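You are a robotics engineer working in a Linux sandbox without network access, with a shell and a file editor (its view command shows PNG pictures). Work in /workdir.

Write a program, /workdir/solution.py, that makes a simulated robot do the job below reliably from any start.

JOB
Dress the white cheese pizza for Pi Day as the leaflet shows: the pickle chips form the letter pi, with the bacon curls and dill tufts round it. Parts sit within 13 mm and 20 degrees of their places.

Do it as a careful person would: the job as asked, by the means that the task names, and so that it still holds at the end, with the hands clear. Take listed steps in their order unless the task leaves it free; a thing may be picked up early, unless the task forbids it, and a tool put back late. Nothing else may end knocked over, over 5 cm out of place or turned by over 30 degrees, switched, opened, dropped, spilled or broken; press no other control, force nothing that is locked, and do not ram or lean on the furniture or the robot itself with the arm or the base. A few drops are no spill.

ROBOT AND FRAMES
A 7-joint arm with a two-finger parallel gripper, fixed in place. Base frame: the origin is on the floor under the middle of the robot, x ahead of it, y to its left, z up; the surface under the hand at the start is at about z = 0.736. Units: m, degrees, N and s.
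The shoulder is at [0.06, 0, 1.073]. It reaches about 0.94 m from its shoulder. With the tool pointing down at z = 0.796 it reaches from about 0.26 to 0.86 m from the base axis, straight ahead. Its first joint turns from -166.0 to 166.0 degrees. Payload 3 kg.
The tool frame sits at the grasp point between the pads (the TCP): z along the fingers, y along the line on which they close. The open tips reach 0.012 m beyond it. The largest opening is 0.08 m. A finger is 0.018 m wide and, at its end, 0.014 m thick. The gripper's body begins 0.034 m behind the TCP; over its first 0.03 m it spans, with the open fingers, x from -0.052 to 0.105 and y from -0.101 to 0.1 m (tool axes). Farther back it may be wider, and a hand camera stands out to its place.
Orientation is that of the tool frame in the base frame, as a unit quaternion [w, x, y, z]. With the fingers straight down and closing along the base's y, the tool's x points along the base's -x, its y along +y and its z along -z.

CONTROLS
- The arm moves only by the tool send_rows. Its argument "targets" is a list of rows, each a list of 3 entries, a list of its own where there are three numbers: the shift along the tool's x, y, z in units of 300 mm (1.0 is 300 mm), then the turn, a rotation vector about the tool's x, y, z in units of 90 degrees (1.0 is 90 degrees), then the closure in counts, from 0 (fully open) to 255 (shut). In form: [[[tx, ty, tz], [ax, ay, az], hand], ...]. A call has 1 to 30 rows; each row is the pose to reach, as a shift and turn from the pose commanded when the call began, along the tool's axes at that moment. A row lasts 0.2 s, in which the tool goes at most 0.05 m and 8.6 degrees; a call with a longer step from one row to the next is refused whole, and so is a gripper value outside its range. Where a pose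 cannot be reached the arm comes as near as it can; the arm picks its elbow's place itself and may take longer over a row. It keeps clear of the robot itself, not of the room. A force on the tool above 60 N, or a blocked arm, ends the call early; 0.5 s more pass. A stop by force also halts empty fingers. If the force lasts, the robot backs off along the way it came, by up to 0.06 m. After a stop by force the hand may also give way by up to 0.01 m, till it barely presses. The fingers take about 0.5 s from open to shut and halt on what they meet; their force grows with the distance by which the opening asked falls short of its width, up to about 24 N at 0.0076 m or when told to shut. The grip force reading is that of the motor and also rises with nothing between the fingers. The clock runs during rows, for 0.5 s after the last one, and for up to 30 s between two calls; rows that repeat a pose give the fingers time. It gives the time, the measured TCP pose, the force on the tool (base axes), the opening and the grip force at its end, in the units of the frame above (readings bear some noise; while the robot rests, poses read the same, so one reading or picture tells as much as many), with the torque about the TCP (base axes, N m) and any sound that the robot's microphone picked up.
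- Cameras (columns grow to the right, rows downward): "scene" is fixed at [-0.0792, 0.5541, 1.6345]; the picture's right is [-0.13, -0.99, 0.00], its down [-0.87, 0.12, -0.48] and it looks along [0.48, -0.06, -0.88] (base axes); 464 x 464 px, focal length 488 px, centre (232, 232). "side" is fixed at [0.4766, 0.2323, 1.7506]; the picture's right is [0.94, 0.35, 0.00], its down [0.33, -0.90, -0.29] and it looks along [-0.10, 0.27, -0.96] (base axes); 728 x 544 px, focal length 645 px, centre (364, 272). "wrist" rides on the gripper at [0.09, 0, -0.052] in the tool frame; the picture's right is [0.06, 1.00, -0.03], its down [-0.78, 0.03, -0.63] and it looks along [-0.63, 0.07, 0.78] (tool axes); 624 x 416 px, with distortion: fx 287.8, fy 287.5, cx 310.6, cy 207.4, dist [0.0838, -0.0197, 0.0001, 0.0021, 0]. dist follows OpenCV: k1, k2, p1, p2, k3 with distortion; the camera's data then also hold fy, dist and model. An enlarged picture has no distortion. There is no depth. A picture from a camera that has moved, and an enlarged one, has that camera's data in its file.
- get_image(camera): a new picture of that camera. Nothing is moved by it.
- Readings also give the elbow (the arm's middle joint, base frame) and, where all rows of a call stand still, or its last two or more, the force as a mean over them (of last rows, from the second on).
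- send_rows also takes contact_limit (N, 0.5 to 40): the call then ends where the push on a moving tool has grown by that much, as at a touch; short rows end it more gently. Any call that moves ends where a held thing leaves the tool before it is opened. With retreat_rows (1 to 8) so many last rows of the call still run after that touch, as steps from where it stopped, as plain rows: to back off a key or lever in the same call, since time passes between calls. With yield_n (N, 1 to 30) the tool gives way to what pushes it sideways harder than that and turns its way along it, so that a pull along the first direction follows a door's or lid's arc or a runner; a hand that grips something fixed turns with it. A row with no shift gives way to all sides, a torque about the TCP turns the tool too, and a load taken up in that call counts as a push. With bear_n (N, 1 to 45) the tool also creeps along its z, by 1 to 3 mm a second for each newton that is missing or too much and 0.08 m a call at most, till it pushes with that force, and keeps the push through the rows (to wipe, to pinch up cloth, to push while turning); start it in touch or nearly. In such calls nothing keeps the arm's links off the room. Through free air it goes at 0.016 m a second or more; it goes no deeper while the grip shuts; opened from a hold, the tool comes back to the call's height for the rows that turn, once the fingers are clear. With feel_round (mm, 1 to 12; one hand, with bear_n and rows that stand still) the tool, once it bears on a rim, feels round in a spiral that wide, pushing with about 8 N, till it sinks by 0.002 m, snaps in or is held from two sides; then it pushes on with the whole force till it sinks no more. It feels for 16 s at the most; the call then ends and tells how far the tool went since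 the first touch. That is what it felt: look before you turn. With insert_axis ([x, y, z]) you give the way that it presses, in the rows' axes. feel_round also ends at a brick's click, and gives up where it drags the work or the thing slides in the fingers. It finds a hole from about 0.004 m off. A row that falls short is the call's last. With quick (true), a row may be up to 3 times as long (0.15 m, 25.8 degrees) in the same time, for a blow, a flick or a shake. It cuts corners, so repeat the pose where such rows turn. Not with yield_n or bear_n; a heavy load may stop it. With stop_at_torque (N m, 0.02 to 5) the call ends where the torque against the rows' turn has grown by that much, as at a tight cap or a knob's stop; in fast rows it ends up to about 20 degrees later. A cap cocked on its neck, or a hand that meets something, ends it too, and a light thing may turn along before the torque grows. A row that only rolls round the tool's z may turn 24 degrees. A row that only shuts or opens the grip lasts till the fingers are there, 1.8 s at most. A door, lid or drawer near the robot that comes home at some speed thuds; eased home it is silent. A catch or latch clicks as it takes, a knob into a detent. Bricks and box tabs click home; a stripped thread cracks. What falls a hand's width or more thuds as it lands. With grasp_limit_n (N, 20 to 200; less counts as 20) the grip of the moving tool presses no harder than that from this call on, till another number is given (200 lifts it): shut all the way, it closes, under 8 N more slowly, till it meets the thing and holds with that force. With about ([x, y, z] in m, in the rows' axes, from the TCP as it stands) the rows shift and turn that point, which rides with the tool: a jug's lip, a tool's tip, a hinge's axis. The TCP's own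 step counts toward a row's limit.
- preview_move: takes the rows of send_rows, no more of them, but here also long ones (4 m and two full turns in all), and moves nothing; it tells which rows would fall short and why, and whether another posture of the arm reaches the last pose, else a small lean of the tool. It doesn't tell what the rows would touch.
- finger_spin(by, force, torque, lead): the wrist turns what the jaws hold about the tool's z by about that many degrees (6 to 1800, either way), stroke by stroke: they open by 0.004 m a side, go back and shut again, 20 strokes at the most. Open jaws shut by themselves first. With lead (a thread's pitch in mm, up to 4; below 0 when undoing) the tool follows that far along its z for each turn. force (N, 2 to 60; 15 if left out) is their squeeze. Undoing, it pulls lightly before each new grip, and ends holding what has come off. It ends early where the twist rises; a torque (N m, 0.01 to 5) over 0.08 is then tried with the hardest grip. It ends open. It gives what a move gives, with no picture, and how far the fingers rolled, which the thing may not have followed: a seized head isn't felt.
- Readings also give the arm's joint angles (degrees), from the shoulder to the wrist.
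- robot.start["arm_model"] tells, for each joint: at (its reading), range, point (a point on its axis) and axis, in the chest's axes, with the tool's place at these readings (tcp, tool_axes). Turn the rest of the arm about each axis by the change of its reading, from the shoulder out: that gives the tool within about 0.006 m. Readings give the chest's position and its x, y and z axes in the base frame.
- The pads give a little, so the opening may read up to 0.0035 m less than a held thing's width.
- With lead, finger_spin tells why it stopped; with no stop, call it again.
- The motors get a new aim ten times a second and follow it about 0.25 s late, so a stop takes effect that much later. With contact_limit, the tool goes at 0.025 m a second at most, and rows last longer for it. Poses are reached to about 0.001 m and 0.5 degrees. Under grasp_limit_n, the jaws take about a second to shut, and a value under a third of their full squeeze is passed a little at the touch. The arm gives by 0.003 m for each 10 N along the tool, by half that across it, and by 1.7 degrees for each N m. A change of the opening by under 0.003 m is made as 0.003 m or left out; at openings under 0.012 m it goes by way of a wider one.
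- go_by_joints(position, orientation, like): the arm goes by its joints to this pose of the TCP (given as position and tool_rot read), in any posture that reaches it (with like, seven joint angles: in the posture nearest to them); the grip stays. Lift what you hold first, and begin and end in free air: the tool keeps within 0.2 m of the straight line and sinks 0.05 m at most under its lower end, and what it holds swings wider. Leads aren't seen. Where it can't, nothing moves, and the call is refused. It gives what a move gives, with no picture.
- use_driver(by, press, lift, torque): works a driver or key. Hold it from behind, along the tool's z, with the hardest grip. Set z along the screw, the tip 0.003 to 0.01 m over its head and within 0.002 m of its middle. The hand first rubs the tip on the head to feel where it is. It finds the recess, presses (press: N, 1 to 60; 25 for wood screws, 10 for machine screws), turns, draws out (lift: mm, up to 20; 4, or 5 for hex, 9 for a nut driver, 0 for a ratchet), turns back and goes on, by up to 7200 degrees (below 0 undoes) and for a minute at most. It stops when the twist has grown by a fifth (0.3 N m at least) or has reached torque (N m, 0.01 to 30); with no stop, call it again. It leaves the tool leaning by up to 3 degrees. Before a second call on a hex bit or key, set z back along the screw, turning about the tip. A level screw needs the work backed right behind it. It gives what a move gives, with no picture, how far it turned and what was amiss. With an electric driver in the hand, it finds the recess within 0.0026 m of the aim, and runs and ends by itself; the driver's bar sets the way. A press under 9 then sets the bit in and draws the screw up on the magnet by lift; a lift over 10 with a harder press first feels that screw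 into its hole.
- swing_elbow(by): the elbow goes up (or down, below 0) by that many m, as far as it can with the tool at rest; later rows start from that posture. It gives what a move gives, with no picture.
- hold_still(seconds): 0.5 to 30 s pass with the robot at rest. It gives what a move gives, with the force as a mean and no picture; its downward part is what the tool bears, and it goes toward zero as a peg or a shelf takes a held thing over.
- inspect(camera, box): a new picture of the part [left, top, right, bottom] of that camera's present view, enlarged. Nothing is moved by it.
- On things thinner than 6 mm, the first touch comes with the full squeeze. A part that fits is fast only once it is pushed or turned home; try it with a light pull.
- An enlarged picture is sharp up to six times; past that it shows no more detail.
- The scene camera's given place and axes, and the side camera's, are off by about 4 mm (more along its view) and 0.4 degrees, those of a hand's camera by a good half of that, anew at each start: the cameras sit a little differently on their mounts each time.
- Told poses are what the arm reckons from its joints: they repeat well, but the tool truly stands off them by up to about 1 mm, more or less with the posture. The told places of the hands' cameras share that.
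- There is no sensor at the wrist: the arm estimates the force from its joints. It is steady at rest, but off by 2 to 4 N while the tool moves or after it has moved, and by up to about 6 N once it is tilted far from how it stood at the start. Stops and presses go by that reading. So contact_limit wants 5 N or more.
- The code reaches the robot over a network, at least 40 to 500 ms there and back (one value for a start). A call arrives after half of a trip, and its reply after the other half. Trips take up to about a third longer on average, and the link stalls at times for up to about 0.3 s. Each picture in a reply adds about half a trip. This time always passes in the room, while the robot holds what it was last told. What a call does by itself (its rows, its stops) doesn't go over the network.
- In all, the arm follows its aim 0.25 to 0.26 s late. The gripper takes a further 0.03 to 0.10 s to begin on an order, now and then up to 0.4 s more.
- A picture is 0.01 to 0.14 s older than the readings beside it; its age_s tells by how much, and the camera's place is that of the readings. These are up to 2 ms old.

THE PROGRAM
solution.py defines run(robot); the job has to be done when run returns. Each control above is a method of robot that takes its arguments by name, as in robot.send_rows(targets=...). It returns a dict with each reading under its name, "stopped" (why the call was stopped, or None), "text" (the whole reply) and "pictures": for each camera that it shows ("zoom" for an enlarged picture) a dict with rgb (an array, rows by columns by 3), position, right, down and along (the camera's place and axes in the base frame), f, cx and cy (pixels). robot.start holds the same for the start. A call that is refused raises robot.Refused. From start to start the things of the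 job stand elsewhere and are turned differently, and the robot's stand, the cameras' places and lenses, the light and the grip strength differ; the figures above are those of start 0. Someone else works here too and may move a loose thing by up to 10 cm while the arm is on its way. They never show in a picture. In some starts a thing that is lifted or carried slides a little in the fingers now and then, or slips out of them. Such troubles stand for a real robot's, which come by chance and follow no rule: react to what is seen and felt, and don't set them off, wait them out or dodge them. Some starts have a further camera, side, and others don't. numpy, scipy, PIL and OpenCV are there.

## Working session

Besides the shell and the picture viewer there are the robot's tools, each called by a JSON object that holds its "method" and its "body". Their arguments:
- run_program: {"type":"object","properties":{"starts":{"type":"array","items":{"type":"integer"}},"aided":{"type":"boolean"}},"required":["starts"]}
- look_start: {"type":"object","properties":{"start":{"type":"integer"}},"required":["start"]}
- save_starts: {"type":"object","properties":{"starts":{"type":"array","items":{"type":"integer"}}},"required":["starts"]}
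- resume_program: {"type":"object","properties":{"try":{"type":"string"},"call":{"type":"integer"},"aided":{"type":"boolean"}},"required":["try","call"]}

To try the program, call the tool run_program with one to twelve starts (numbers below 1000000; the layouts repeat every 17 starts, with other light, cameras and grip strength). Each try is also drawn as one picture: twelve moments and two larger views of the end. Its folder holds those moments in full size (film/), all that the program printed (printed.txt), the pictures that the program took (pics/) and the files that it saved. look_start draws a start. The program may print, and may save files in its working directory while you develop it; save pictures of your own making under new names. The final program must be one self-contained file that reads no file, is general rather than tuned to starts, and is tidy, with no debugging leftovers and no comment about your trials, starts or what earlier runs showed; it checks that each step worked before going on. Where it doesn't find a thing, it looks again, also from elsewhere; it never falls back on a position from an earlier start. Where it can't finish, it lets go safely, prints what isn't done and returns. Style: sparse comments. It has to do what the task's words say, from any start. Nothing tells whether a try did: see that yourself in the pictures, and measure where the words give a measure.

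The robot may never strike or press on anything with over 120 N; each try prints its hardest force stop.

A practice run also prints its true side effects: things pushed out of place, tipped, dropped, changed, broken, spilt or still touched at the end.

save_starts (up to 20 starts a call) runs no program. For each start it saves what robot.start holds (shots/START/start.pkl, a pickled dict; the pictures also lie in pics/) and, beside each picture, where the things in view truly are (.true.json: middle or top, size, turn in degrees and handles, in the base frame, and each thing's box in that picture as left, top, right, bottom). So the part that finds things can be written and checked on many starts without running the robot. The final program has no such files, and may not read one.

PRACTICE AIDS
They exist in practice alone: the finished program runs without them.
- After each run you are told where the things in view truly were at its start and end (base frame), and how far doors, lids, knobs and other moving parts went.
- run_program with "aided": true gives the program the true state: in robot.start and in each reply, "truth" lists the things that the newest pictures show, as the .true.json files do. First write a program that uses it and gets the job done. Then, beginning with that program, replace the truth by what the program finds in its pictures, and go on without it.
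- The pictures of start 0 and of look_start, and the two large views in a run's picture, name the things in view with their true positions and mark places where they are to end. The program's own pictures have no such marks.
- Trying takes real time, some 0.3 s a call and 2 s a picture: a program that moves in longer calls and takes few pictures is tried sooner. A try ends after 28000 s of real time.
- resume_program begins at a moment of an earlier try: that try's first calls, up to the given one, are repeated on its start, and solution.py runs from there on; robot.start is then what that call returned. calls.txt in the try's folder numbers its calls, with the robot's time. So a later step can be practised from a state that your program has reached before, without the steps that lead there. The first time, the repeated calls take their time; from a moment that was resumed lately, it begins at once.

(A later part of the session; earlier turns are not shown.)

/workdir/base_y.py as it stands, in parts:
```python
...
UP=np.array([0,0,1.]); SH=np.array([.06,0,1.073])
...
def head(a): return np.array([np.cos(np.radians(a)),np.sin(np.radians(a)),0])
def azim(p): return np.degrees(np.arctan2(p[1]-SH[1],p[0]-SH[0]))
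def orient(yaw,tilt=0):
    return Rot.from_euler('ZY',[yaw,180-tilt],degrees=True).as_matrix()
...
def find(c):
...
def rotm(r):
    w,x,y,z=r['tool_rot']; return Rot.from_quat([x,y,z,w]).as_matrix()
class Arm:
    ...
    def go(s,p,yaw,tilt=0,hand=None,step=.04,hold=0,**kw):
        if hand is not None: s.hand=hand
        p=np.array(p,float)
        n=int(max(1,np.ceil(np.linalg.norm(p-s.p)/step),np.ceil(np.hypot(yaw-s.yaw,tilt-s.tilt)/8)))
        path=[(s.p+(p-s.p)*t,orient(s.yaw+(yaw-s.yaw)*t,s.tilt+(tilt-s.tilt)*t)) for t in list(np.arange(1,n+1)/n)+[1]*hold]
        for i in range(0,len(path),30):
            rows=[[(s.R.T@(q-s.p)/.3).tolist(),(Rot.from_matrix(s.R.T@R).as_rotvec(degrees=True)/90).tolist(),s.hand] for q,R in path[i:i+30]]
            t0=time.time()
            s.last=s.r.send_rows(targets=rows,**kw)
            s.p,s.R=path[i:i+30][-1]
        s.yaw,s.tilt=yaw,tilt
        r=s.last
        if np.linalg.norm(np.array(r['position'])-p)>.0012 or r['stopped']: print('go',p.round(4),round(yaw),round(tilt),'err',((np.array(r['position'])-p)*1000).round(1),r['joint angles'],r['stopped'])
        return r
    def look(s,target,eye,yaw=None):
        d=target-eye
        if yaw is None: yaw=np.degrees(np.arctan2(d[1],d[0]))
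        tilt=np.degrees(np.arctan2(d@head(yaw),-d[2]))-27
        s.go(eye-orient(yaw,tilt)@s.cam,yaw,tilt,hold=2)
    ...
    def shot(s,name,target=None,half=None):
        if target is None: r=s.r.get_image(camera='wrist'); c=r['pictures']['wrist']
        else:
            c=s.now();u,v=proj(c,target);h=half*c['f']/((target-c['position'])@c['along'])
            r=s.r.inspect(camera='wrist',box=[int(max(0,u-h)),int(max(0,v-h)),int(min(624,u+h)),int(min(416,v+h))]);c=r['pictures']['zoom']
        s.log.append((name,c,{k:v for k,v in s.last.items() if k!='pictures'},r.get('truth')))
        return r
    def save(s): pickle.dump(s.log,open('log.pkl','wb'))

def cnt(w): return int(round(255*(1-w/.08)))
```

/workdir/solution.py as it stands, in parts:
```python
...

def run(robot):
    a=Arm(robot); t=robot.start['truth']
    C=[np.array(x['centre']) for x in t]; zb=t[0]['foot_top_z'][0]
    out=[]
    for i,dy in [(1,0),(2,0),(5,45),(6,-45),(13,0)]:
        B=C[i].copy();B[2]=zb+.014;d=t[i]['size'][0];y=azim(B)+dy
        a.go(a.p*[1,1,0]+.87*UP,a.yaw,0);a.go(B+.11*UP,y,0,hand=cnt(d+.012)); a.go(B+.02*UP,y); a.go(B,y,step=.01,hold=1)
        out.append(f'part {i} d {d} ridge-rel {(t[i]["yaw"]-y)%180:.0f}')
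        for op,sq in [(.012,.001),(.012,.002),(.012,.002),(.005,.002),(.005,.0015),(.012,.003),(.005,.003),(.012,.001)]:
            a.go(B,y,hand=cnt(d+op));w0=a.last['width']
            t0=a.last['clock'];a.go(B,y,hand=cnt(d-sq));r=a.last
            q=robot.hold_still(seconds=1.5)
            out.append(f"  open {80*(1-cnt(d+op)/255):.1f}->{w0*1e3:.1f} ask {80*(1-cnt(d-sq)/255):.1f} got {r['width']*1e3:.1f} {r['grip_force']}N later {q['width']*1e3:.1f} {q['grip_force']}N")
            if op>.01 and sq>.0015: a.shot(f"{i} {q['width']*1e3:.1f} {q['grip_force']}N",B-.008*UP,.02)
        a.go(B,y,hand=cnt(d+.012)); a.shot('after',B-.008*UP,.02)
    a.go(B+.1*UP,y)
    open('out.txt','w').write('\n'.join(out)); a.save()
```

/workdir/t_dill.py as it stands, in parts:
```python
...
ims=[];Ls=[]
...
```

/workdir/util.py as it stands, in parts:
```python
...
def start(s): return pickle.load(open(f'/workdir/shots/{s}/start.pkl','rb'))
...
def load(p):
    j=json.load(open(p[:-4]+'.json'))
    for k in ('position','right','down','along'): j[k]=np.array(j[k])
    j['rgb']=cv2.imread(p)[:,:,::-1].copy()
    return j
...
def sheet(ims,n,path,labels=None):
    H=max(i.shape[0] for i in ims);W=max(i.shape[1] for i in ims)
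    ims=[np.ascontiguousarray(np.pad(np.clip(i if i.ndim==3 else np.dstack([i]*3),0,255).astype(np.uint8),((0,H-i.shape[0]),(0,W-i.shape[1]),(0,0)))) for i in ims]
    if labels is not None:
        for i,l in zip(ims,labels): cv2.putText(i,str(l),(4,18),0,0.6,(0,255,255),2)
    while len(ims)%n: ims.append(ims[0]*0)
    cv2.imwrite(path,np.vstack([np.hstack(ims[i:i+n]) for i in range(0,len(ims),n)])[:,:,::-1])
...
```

View /workdir/v/a.png

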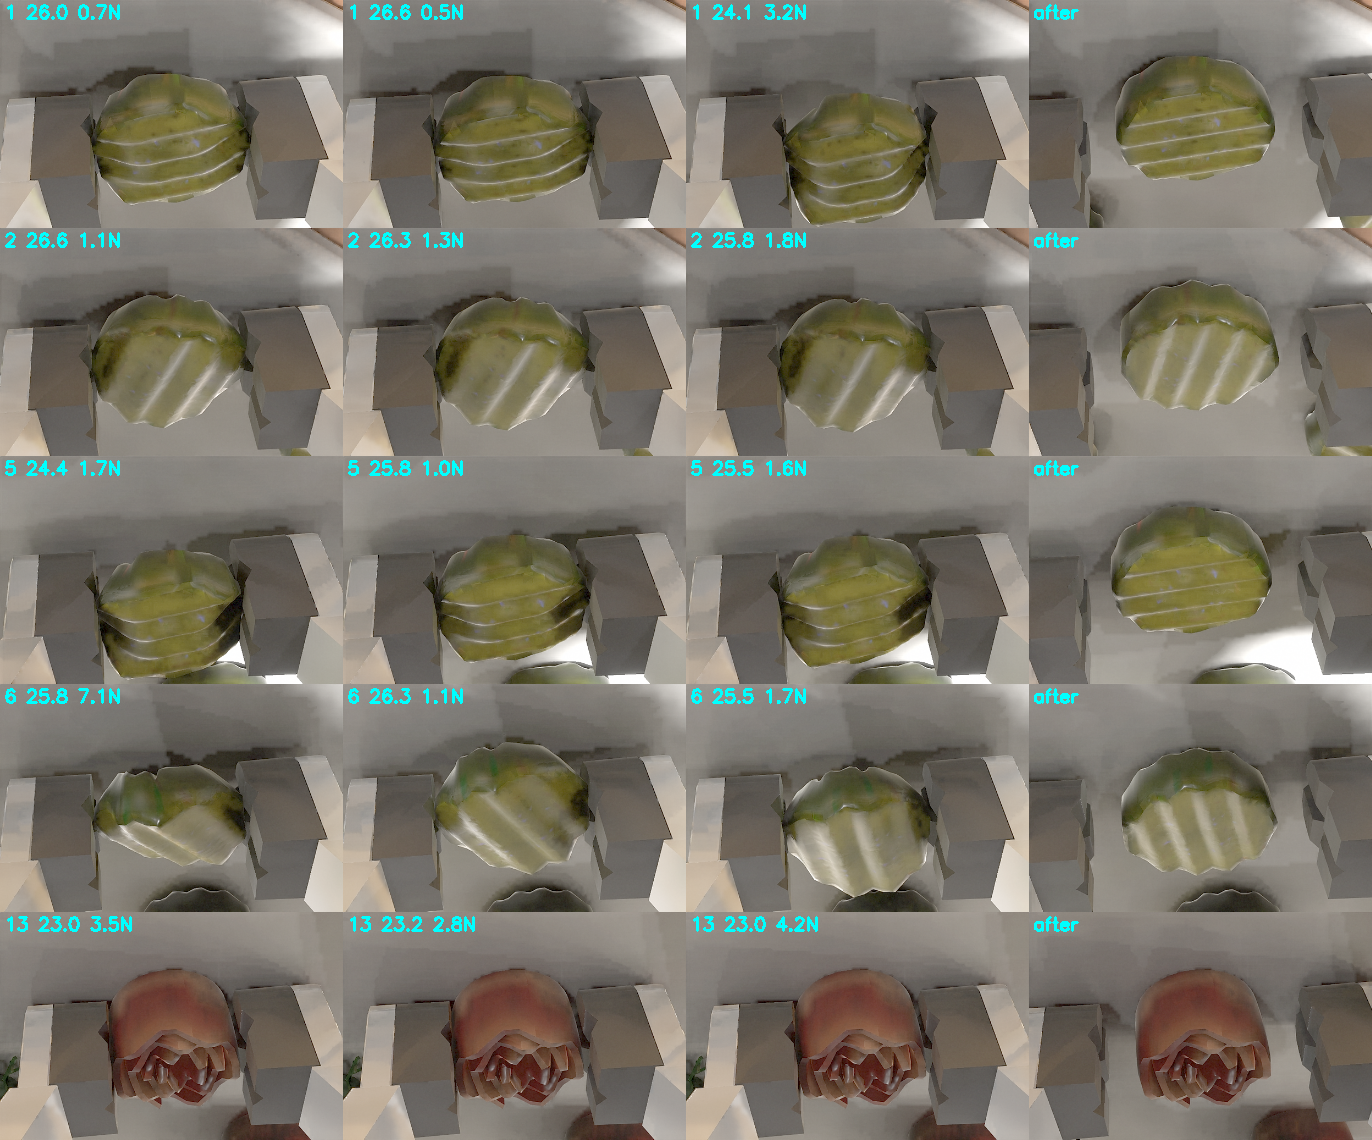

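```bash
cd /workdir; python3 - <<'E'
s=open('base_y.py').read()
a=s.index("        if np.linalg.norm(np.array(r['position'])-p)>.0012");b=s.index("\n",a)
s=s[:a]+"        if r['stopped']: OUT.append('   STOP '+r['stopped'][:50]); s.p=np.array(r['position']); s.R=rotm(r)"+s[b:]+"\nOUT=[]\n"
open('base_y.py','w').write(s)
s+='''
def run(robot):
    a=Arm(robot); t=robot.start['truth']
    zb=t[0]['foot_top_z'][0]
    for sq in (.001,.002):
      for i,rel in [(0,0),(1,15),(2,30),(3,45),(4,60),(5,70),(6,80),(8,90),(9,0)]:
        t=a.last['truth'] if len(a.last.get('truth') or [])==16 else robot.get_image(camera='scene')['truth']
        B=np.array(t[i]['centre']);B[2]=zb+.0135;d=t[i]['size'][0];y0=t[i]['yaw'];y=y0-rel;y=azim(B)+(y-azim(B)+90)%180-90
        a.go(a.p*[1,1,0]+.87*UP,a.yaw,0);a.go(B+.11*UP,y,0,hand=cnt(d+.012)); a.go(B+.02*UP,y); a.go(B,y,step=.01,hold=1)
        a.go(B,y,hand=cnt(d+.003));a.go(B,y,hand=cnt(d-sq));r=a.last
        a.go(B+.11*UP,y,step=.025); a.go(B+.11*UP-.2*head(azim(B)),y+30);a.go(B+.11*UP,y);q=a.last
        a.shot(f"{rel} {sq} {q['width']*1e3:.1f} {q['grip_force']}N",a.p-.008*UP,.02)
        a.go(B+.02*UP,y); a.go(B+.0007*UP,y,step=.007,hold=1);e=np.array(a.last['position'])-B
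        a.go(B+.0007*UP,y,hand=cnt(d+.004));a.go(B+.11*UP,y,step=.025)
        t=robot.get_image(camera='scene')['truth']
        n=min(t,key=lambda x:np.linalg.norm(np.array(x['centre'])-B));dp=np.array(n['centre'])-B
        OUT.append(f"rel {rel} d {d} ask {80*(1-cnt(d-sq)/255):.1f} got {r['width']*1e3:.1f} {r['grip_force']}N carried {q['width']*1e3:.1f} {q['grip_force']}N moved {dp@head(y)*1e3:.1f} {dp@head(y+90)*1e3:.1f} turn {n['yaw']-y0} tilt {n['tilt']} tcp {(e*1e3).round(1)}")
    open('out.txt','w').write('\\n'.join(OUT)); a.save()
'''
s=s.replace("t=a.last['truth'] if len(a.last.get('truth') or [])==16 else robot.get_image(camera='scene')['truth']","t=[min(robot.get_image(camera='scene')['truth'],key=lambda x:np.linalg.norm(np.subtract(x['centre'],robot.start['truth'][i]['centre'])))]*16")
open('solution.py','w').write(s)
E
```

```text
(no output)
```

{"method": "run_program", "body": {"starts": [8,13], "aided": true}}

```text
start 8: the program ran to its end; ended at 390 s after 288 calls; force stops 0; side effects: none; picture: runs/010_start8/film.png
truly, at the start (base frame, m): pickle chip middle [0.184, 0.565, 0.752], turned -41.0 degrees; pickle chip middle [0.144, 0.603, 0.752], turned -88.0 degrees; pickle chip middle [0.107, 0.64, 0.752], turned 152.0 degrees; pickle chip middle [0.074, 0.678, 0.752], turned -142.0 degrees; pickle chip middle [0.222, 0.604, 0.752], turned 97.0 degrees; pickle chip middle [0.185, 0.639, 0.752], turned -49.0 degrees; pickle chip middle [0.147, 0.677, 0.752], turned -26.0 degrees; pickle chip middle [0.111, 0.718, 0.752], turned 157.0 degrees; pickle chip middle [0.261, 0.64, 0.752], turned -144.0 degrees; pickle chip middle [0.225, 0.678, 0.752], turned 141.0 degrees; pickle chip middle [0.185, 0.714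, 0.752], turned -45.0 degrees; pickle chip middle [0.148, 0.753, 0.752], turned -109.0 degrees; pickle chip middle [0.298, 0.676, 0.752], turned -172.0 degrees; bacon curl middle [0.614, 0.254, 0.755], turned 72.0 degrees; bacon curl middle [0.641, 0.339, 0.755], turned -106.0 degrees; bacon curl middle [0.68, 0.383, 0.755], turned 45.0 degrees
truly, at the end (base frame, m): pickle chip middle [0.182, 0.567, 0.752], turned -41.0 degrees; pickle chip middle [0.144, 0.603, 0.752], turned -88.0 degrees; pickle chip middle [0.107, 0.643, 0.752], turned 151.0 degrees; pickle chip middle [0.073, 0.678, 0.752], turned -144.0 degrees; pickle chip middle [0.222, 0.604, 0.752], turned 94.0 degrees; pickle chip middle [0.186, 0.64, 0.752], turned -49.0 degrees; pickle chip middle [0.148, 0.677, 0.752], turned -28.0 degrees; pickle chip middle [0.111, 0.718, 0.752], turned 157.0 degrees; pickle chip middle [0.261, 0.642, 0.752], turned -144.0 degrees; pickle chip middle [0.226, 0.678, 0.752], turned 141.0 degrees; pickle chip middle [0.185, 0.714, 0.752], turned -45.0 degrees; pickle chip middle [0.148, 0.753, 0.752], turned -109.0 degrees; pickle chip middle [0.298, 0.676, 0.752], turned -172.0 degrees; bacon curl middle [0.614, 0.254, 0.755], turned 72.0 degrees; bacon curl middle [0.641, 0.339, 0.755], turned -106.0 degrees; bacon curl middle [0.68, 0.383, 0.755], turned 45.0 degrees

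start 13: the program ran to its end; ended at 345 s after 288 calls; force stops 0; side effects: none; picture: runs/010_start13/film.png
truly, at the start (base frame, m): pickle chip middle [0.293, 0.513, 0.747], turned -50.0 degrees; pickle chip middle [0.259, 0.558, 0.747], turned -98.0 degrees; pickle chip middle [0.229, 0.603, 0.747], turned 142.0 degrees; pickle chip middle [0.201, 0.648, 0.747], turned -151.0 degrees; pickle chip middle [0.339, 0.546, 0.747], turned 87.0 degrees; pickle chip middle [0.307, 0.589, 0.747], turned -58.0 degrees; pickle chip middle [0.275, 0.634, 0.747], turned -36.0 degrees; pickle chip middle [0.246, 0.682, 0.747], turned 147.0 degrees; pickle chip middle [0.385, 0.576, 0.747], turned -154.0 degrees; pickle chip middle [0.355, 0.621, 0.747], turned 131.0 degrees; pickle chip middle [0.321, 0.665, 0.747], turned -55.0 degrees; pickle chip middle [0.29, 0.711, 0.747], turned -119.0 degrees; pickle chip middle [0.43, 0.606, 0.747], turned 178.0 degrees; bacon curl middle [0.64, 0.197, 0.75], turned 118.0 degrees; bacon curl middle [0.695, 0.235, 0.75], turned -31.0 degrees; bacon curl middle [0.728, 0.28, 0.75], turned -136.0 degrees
truly, at the end (base frame, m): pickle chip middle [0.293, 0.513, 0.747], turned -50.0 degrees; pickle chip middle [0.261, 0.56, 0.747], turned -99.0 degrees; pickle chip middle [0.229, 0.604, 0.747], turned 142.0 degrees; pickle chip middle [0.201, 0.648, 0.747], turned -153.0 degrees; pickle chip middle [0.34, 0.547, 0.747], turned 82.0 degrees; pickle chip middle [0.307, 0.589, 0.747], turned -56.0 degrees; pickle chip middle [0.275, 0.635, 0.747], turned -32.0 degrees; pickle chip middle [0.246, 0.682, 0.747], turned 147.0 degrees; pickle chip middle [0.385, 0.577, 0.747], turned -154.0 degrees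; pickle chip middle [0.355, 0.621, 0.747], turned 129.0 degrees; pickle chip middle [0.321, 0.665, 0.747], turned -55.0 degrees; pickle chip middle [0.29, 0.711, 0.747], turned -119.0 degrees; pickle chip middle [0.43, 0.606, 0.747], turned 178.0 degrees; bacon curl middle [0.64, 0.197, 0.75], turned 118.0 degrees; bacon curl middle [0.695, 0.235, 0.75], turned -31.0 degrees; bacon curl middle [0.728, 0.28, 0.75], turned -136.0 degrees
```

```bash
cd /workdir; cat runs/010_start8/out.txt; echo; cat runs/010_start13/out.txt; python3 -c "
from util import *
L=pickle.load(open(f'runs/010_start8/log.pkl','rb'))+pickle.load(open(f'runs/010_start13/log.pkl','rb'))
sheet([cv2.resize((255*(l[1]['rgb'][50:370,100:520]/255.)**.5),None,fx=.45,fy=.45) for l in L],9,f'v/a.png',[l[0] for l in L])
"
```

```text
rel 0 d 0.026 ask 25.1 got 24.9 0.9N carried 24.9 0.8N moved 1.4 -0.1 turn 0.0 tilt 0 tcp [-0.5  0.3  0.9]
rel 15 d 0.026 ask 25.1 got 24.9 0.5N carried 24.9 0.3N moved 0.0 0.0 turn 0.0 tilt 0 tcp [0.2 0.1 1.6]
rel 30 d 0.026 ask 25.1 got 24.9 0.4N carried 24.9 0.6N moved 1.7 -1.1 turn -1.0 tilt 0 tcp [-0.3  1.   1.4]
rel 45 d 0.026 ask 25.1 got 24.9 0.1N carried 24.9 0.0N moved 0.0 0.0 turn 0.0 tilt 0 tcp [-0.3  0.1  1. ]
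rel 60 d 0.026 ask 25.1 got 25.1 1.7N carried 25.1 1.4N moved 0.0 0.0 turn -1.0 tilt 0 tcp [-0.1 -0.2  1. ]
rel 70 d 0.026 ask 25.1 got 25.3 0.5N carried 25.3 0.2N moved 0.0 0.0 turn 1.0 tilt 0 tcp [0.1 0.5 1.4]
rel 80 d 0.026 ask 25.1 got 25.3 0.5N carried 25.3 0.4N moved 0.0 0.0 turn 0.0 tilt 0 tcp [ 0.  -0.2  1.3]
rel 90 d 0.026 ask 25.1 got 25.5 2.0N carried 25.5 2.1N moved 0.8 -0.6 turn 0.0 tilt 0 tcp [-0.1  0.4  1.4]
rel 0 d 0.026 ask 25.1 got 26.4 0.1N carried 26.4 0.1N moved 0.0 0.0 turn 0.0 tilt 0 tcp [ 0.1 -0.4  1.5]
rel 0 d 0.026 ask 24.2 got 24.4 0.7N carried 24.4 0.5N moved 1.4 -0.1 turn 0.0 tilt 0 tcp [-0.4  0.2  0.8]
rel 15 d 0.026 ask 24.2 got 22.2 2.9N carried 25.3 0.0N moved 0.0 0.0 turn 0.0 tilt 0 tcp [-0.2  0.2  1.1]
rel 30 d 0.026 ask 24.2 got 24.4 0.6N carried 24.2 0.8N moved 0.9 -0.5 turn 0.0 tilt 0 tcp [ 0.  -0.2  1. ]
rel 45 d 0.026 ask 24.2 got 24.0 1.5N carried 24.0 1.3N moved 1.0 0.1 turn -2.0 tilt 0 tcp [-0.1  0.1  1. ]
rel 60 d 0.026 ask 24.2 got 24.2 1.3N carried 24.2 1.0N moved 0.0 0.0 turn -2.0 tilt 0 tcp [-0.2  0.1  1.5]
rel 70 d 0.026 ask 24.2 got 24.4 1.2N carried 24.4 1.0N moved 1.4 -0.4 turn -1.0 tilt 0 tcp [0.3 0.3 0.6]
rel 80 d 0.026 ask 24.2 got 22.7 4.1N carried 22.7 3.2N moved 0.3 -1.0 turn -2.0 tilt 0 tcp [0.3 0.4 1.2]
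rel 90 d 0.026 ask 24.2 got 22.4 3.7N carried 22.4 3.2N moved 0.8 -0.6 turn 0.0 tilt 0 tcp [0.1 0.2 1.3]
rel 0 d 0.026 ask 24.2 got 24.0 0.3N carried 24.0 0.0N moved -0.8 -0.6 turn 0.0 tilt 0 tcp [0.1 0.5 1.7]
rel 0 d 0.029 ask 27.9 got 27.5 0.2N carried 27.5 0.1N moved 0.0 0.0 turn 0.0 tilt 0 tcp [-0.2 -0.6  0.3]
rel 15 d 0.029 ask 27.9 got 27.5 0.4N carried 27.8 0.6N moved 0.9 0.4 turn 0.0 tilt 0 tcp [-0.5 -0.1  0.5]
rel 30 d 0.029 ask 27.9 got 27.8 0.3N carried 27.8 0.0N moved 0.9 -0.4 turn 0.0 tilt 0 tcp [-0.4 -0.3  0.9]
rel 45 d 0.029 ask 27.9 got 27.8 0.1N carried 27.8 0.1N moved 0.0 0.0 turn 0.0 tilt 0 tcp [-0.3 -0.1  0.3]
rel 60 d 0.029 ask 27.9 got 28.5 2.4N carried 28.2 1.4N moved 1.3 0.4 turn 0.0 tilt 0 tcp [-0.2  0.5  0. ]
rel 70 d 0.029 ask 27.9 got 28.2 0.0N carried 28.2 0.1N moved 0.0 0.0 turn 2.0 tilt 0 tcp [-0.3  0.3  0.3]
rel 80 d 0.029 ask 27.9 got 28.2 0.2N carried 28.2 0.3N moved 1.3 -0.5 turn -6.0 tilt 0 tcp [-0.4 -0.1  0.4]
rel 90 d 0.029 ask 27.9 got 25.9 1.1N carried 28.8 0.1N moved 0.0 0.0 turn 0.0 tilt 0 tcp [-0.7  0.2  0.4]
rel 0 d 0.029 ask 27.9 got 28.2 0.9N carried 28.2 0.3N moved 0.0 0.0 turn 0.0 tilt 0 tcp [-0.4  0.   0.6]
rel 0 d 0.029 ask 27.0 got 27.2 0.9N carried 27.2 0.5N moved 0.0 0.0 turn 0.0 tilt 0 tcp [-0.1 -0.3  0.2]
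   STOP stopped in row 1: the held thing left the tool; th
rel 15 d 0.029 ask 27.0 got 26.6 0.7N carried 26.9 0.6N moved 1.7 -1.5 turn -1.0 tilt 0 tcp [ 0.3 -0.2  0.9]
rel 30 d 0.029 ask 27.0 got 27.2 1.1N carried 27.2 1.6N moved 0.0 0.0 turn 0.0 tilt 0 tcp [0.  0.  0.9]
rel 45 d 0.029 ask 27.0 got 25.9 4.3N carried 25.9 4.9N moved 0.0 0.0 turn -2.0 tilt 0 tcp [-0.3 -0.2  0.9]
rel 60 d 0.029 ask 27.0 got 27.2 1.2N carried 27.2 1.0N moved 0.0 0.0 turn -5.0 tilt 0 tcp [0.3 0.1 0.3]
rel 70 d 0.029 ask 27.0 got 25.9 3.7N carried 25.9 3.6N moved 0.0 0.0 turn 0.0 tilt 0 tcp [-0.2 -0.5  0.9]
   STOP stopped in row 1: the held thing left the tool; th
rel 80 d 0.029 ask 27.0 got 27.8 2.4N carried 25.6 3.4N moved -0.5 0.8 turn 10.0 tilt 0 tcp [-0.4  0.1  0.5]
rel 90 d 0.029 ask 27.0 got 26.9 0.4N carried 26.9 1.0N moved 0.9 -0.4 turn 0.0 tilt 0 tcp [0.  0.7 1. ]
rel 0 d 0.029 ask 27.0 got 27.2 0.2N carried 27.2 0.0N moved 0.0 0.0 turn -2.0 tilt 0 tcp [-0.2  0.2  0.3]
```

View /workdir/v/a.png

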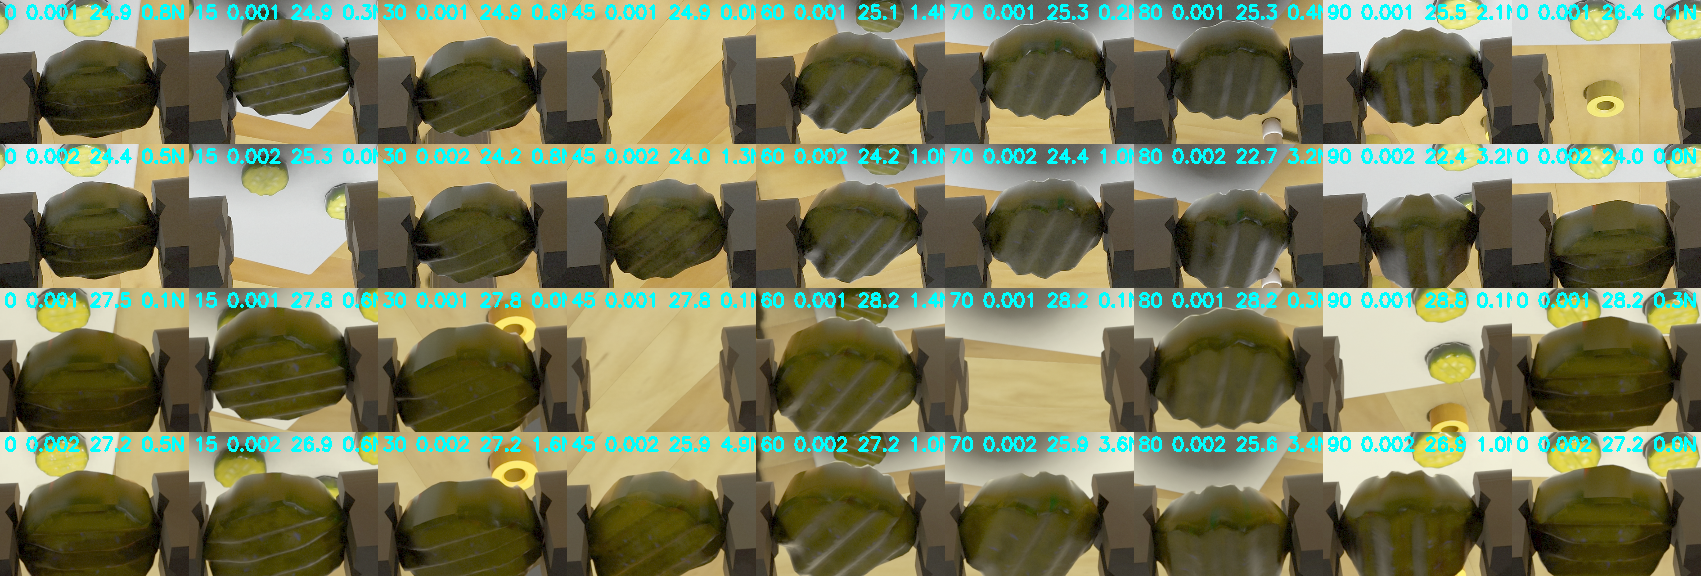

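```bash
cd /workdir; python3 - <<'E'
s=open('solution.py').read()
s=s.replace("for sq in (.001,.002):","for sq in (.002,.0026):")
s=s.replace("hand=cnt(d+.012))","hand=cnt(d-sq)-40)")
s=s.replace("a.go(B,y,hand=cnt(d+.003));a.go(B,y,hand=cnt(d-sq));r=a.last","a.hand=cnt(d-sq);t0=a.last['clock'];r=robot.send_rows(targets=[[[0,0,0],[0,0,0],a.hand-k] for k in (30,20,10,0,0)]);dt=r['clock']-t0")
s=s.replace("a.go(B+.0007*UP,y,hand=cnt(d+.004));","w=robot.send_rows(targets=[[[0,0,0],[0,0,0],a.hand-k] for k in (10,20,20)]);a.hand-=20;OUT.extend([w['stopped']] if w['stopped'] else []);")
s=s.replace("tcp {(e*1e3).round(1)}","dt {dt:.1f} op {w['width']*1e3:.1f}")
open('solution.py','w').write(s)
E
```

```text
(no output)
```

{"method": "run_program", "body": {"starts": [13], "aided": true}}

```text
start 13: the program ran to its end; ended at 352 s after 270 calls; force stops 0; side effects: none; picture: runs/011_start13/film.png
truly, at the start (base frame, m): pickle chip middle [0.293, 0.513, 0.747], turned -50.0 degrees; pickle chip middle [0.259, 0.558, 0.747], turned -98.0 degrees; pickle chip middle [0.229, 0.603, 0.747], turned 142.0 degrees; pickle chip middle [0.201, 0.648, 0.747], turned -151.0 degrees; pickle chip middle [0.339, 0.546, 0.747], turned 87.0 degrees; pickle chip middle [0.307, 0.589, 0.747], turned -58.0 degrees; pickle chip middle [0.275, 0.634, 0.747], turned -36.0 degrees; pickle chip middle [0.246, 0.682, 0.747], turned 147.0 degrees; pickle chip middle [0.385, 0.576, 0.747], turned -154.0 degrees; pickle chip middle [0.355, 0.621, 0.747], turned 131.0 degrees; pickle chip middle [0.321, 0.665, 0.747], turned -55.0 degrees; pickle chip middle [0.29, 0.711, 0.747], turned -119.0 degrees; pickle chip middle [0.43, 0.606, 0.747], turned 178.0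 degrees; bacon curl middle [0.64, 0.197, 0.75], turned 118.0 degrees; bacon curl middle [0.695, 0.235, 0.75], turned -31.0 degrees; bacon curl middle [0.728, 0.28, 0.75], turned -136.0 degrees
truly, at the end (base frame, m): pickle chip middle [0.292, 0.513, 0.747], turned -50.0 degrees; pickle chip middle [0.262, 0.56, 0.747], turned -98.0 degrees; pickle chip middle [0.229, 0.603, 0.747], turned 139.0 degrees; pickle chip middle [0.202, 0.648, 0.747], turned -155.0 degrees; pickle chip middle [0.342, 0.548, 0.747], turned 83.0 degrees; pickle chip middle [0.309, 0.589, 0.747], turned -55.0 degrees; pickle chip middle [0.276, 0.635, 0.747], turned -39.0 degrees; pickle chip middle [0.246, 0.682, 0.747], turned 147.0 degrees; pickle chip middle [0.386, 0.577, 0.747], turned -154.0 degrees; pickle chip middle [0.355, 0.622, 0.747], turned 131.0 degrees; pickle chip middle [0.321, 0.665, 0.747], turned -55.0 degrees; pickle chip middle [0.29, 0.711, 0.747], turned -119.0 degrees; pickle chip middle [0.43, 0.606, 0.747], turned 178.0 degrees; bacon curl middle [0.64, 0.197, 0.75], turned 118.0 degrees; bacon curl middle [0.695, 0.235, 0.75], turned -31.0 degrees; bacon curl middle [0.728, 0.28, 0.75], turned -136.0 degrees
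```

```bash
cd /workdir; cat runs/011_start13/out.txt; python3 -c "
from util import *
L=pickle.load(open(f'runs/011_start13/log.pkl','rb'))
sheet([cv2.resize((255*(l[1]['rgb'][50:370,100:520]/255.)**.5),None,fx=.45,fy=.45) for l in L],9,f'v/a.png',[l[0] for l in L])
"
```

```text
rel 0 d 0.029 ask 27.0 got 27.2 0.1N carried 27.2 0.2N moved 0.0 0.0 turn 0.0 tilt 0 dt 6.6 op 33.0
rel 15 d 0.029 ask 27.0 got 27.5 2.7N carried 27.2 1.4N moved 1.3 -0.5 turn 0.0 tilt 0 dt 1.7 op 33.0
rel 30 d 0.029 ask 27.0 got 27.2 0.6N carried 27.2 0.9N moved 0.0 0.0 turn 0.0 tilt 0 dt 6.4 op 33.3
rel 45 d 0.029 ask 27.0 got 25.9 3.9N carried 25.9 3.8N moved 0.0 0.0 turn -3.0 tilt 0 dt 1.6 op 33.0
rel 60 d 0.029 ask 27.0 got 27.2 1.1N carried 27.2 1.1N moved 0.9 -0.5 turn -1.0 tilt 0 dt 1.7 op 33.3
rel 70 d 0.029 ask 27.0 got 26.2 3.4N carried 25.9 2.8N moved 1.4 -0.2 turn 1.0 tilt 0 dt 1.9 op 33.0
rel 80 d 0.029 ask 27.0 got 28.2 2.7N carried 27.5 0.8N moved 0.0 0.0 turn -1.0 tilt 0 dt 1.6 op 33.3
rel 90 d 0.029 ask 27.0 got 27.5 0.9N carried 27.5 1.1N moved 0.9 -0.4 turn 0.0 tilt 0 dt 1.8 op 33.3
rel 0 d 0.029 ask 27.0 got 25.9 3.3N carried 25.6 2.3N moved 0.0 0.0 turn 0.0 tilt 0 dt 1.7 op 33.6
rel 0 d 0.029 ask 26.4 got 26.6 0.5N carried 26.6 0.5N moved 0.6 0.8 turn 0.0 tilt 0 dt 6.4 op 32.6
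   STOP stopped in row 5: the held thing left the tool; th
rel 15 d 0.029 ask 26.4 got 27.5 4.1N carried 26.2 0.9N moved 1.7 -1.5 turn 0.0 tilt 0 dt 1.6 op 32.3
rel 30 d 0.029 ask 26.4 got 25.0 2.9N carried 25.0 3.2N moved 0.0 0.0 turn -3.0 tilt 0 dt 1.8 op 32.3
rel 45 d 0.029 ask 26.4 got 26.6 1.0N carried 26.6 0.9N moved -0.9 -0.3 turn -1.0 tilt 0 dt 1.6 op 32.6
rel 60 d 0.029 ask 26.4 got 26.2 6.7N carried 25.9 5.3N moved 2.7 0.9 turn -3.0 tilt 0 dt 1.8 op 33.0
rel 70 d 0.029 ask 26.4 got 26.2 0.9N carried 26.2 0.8N moved -0.2 -1.4 turn 2.0 tilt 0 dt 1.6 op 32.3
rel 80 d 0.029 ask 26.4 got 26.6 1.0N carried 26.6 1.2N moved 1.3 -0.4 turn -2.0 tilt 0 dt 1.8 op 32.6
rel 90 d 0.029 ask 26.4 got 26.2 1.0N carried 26.2 1.2N moved -0.4 -0.9 turn 0.0 tilt 0 dt 1.7 op 32.3
rel 0 d 0.029 ask 26.4 got 26.6 0.4N carried 26.6 0.6N moved 0.8 -0.7 turn 0.0 tilt 0 dt 1.6 op 32.6
```

View /workdir/v/a.png

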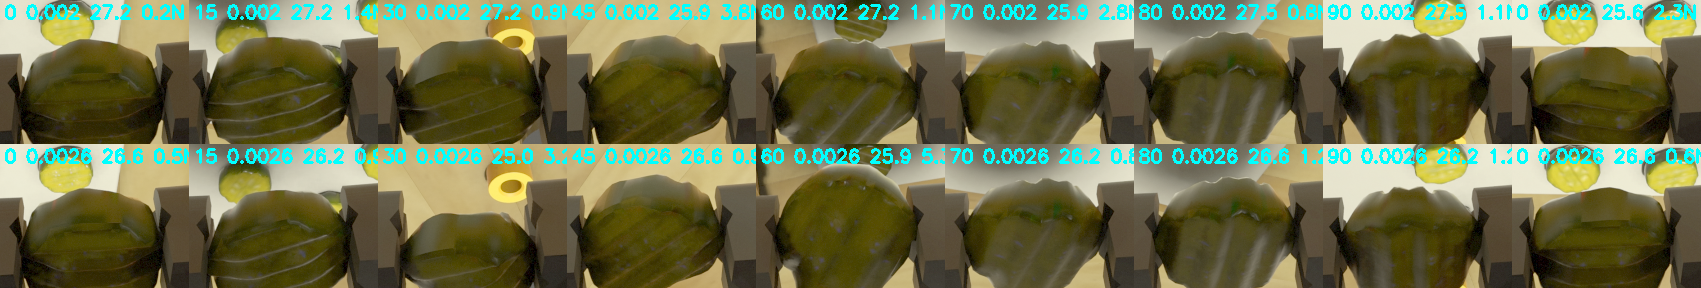

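```bash
cd /workdir; df -h . | tail -1; cat >> t_dill.py <<'E'
E
sed -i 's/^    ims.append(im);Ls.append(l)/    ims.append(im);Ls.append(l);DD.append((t[0]["centre"][:2],P.round(4).tolist()))/; s/^ims=\[\];Ls=\[\]/ims=[];Ls=[];DD=[]/' t_dill.py; echo 'open("dd.txt","w").write(repr(DD))' >> t_dill.py; python3 t_dill.py >/dev/null
python3 - <<'E'
s=open('base_y.py').read()+'\nDD='+open('dd.txt').read()+'''
def run(robot):
    a=Arm(robot); P=find(robot.start['pictures']['scene']); az=azim(P); e=head(az)
    a.look(P,P-.36*e+.5*UP); a.shot('over',P,5); a.shot('overz',P,.19)
    t=robot.get_image(camera='scene')['truth']; zb=t[0]['foot_top_z'][0]
    dill=min(DD,key=lambda d:np.linalg.norm(np.subtract(d[0],t[0]['centre'][:2])))[1]
    info=dict(truth=t,dill=dill,P=P,start={k:v for k,v in robot.start.items() if k!='pictures'},wrist={k:v for k,v in a.c0.items() if k!='rgb'})
    G={}
    for n in 'pb':
        G[n]=np.mean([x['centre'] for x in t if x['name'][0]==n],0); a.shot('far'+n,G[n],.17)
    L=P+.25*e+.085*UP
    a.look(L,P-.15*e+.32*UP); a.shot('leaf',L,5)
    for k in (.08,.2): a.shot('plan',P+.215*e+.04*UP+k*head(az-90),.085)
    a.look(P,P+.52*UP-.03*e,az+90); a.shot('top',P,.195)
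    for d in (45,-45):
        a.look(P,P+.3*UP-.27*head(az+d)); a.shot('mid',P,.14)
    B=G['p'];b=azim(B)
    a.look(B,B+.3*UP-.27*head(b)); a.shot('midp',B,.13)
    for d in (-90,0,90,170):
        a.go(B+.1*UP-.02*head(b),b+d,hold=2); a.shot('cal',B,.13)
    C=[np.array(x['centre']) for x in t]
    def touch(S,y,lo):
        a.go(S+.1*UP,y,0,hand=240); a.go(S+lo*UP,y,0,hold=2)
        a.go(S-lo*UP,y,0,step=.0008,contact_limit=5); z=a.last['position'][2]-.012
        a.go(S+.1*UP,y,0);a.go(S+.1*UP,y,0,hand=0); return z
    S=(C[0]+C[1]+C[4]+C[5])/4; S[2]=zb+.012
    info['zb']=touch(S,b,.005)
    for i in (0,1,4,5):
        a.go(C[i]+.055*UP,b+40*(i-2),hand=120,hold=2); a.shot('hoverp',C[i],.05)
    a.go(a.p+.06*UP,b,hand=0)
    Q=P.copy();Q[2]=zb+.022
    for d in (-90,0,90,170):
        a.go(Q+.1*UP-.02*e,az+d,hold=2); a.shot('near',Q,.1)
    info['zc']=touch(Q+.012*UP,az,.011)
    for X in C[13:16]+[np.array(d+[zb+.007]) for d in dill]:
        if np.hypot(*(X-SH)[:2])>.765: continue
        y=azim(X)+90
        a.go(X+.16*UP-orient(y,-14)@a.cam,y,-14,hold=2); a.shot('down',X,.022); a.log[-1]+=(X,)
        a.go(X+.06*UP,y-50,0,hold=2); a.shot('hoverb',X,.05); a.log[-1]+=(X,)
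        a.go(X+.11*UP,y-50,0)
    a.log.append(('info',info)); a.save()
'''
open('solution.py','w').write(s)
E
```

```text
/dev/vda        252G  2.0G   80G   3% /
```

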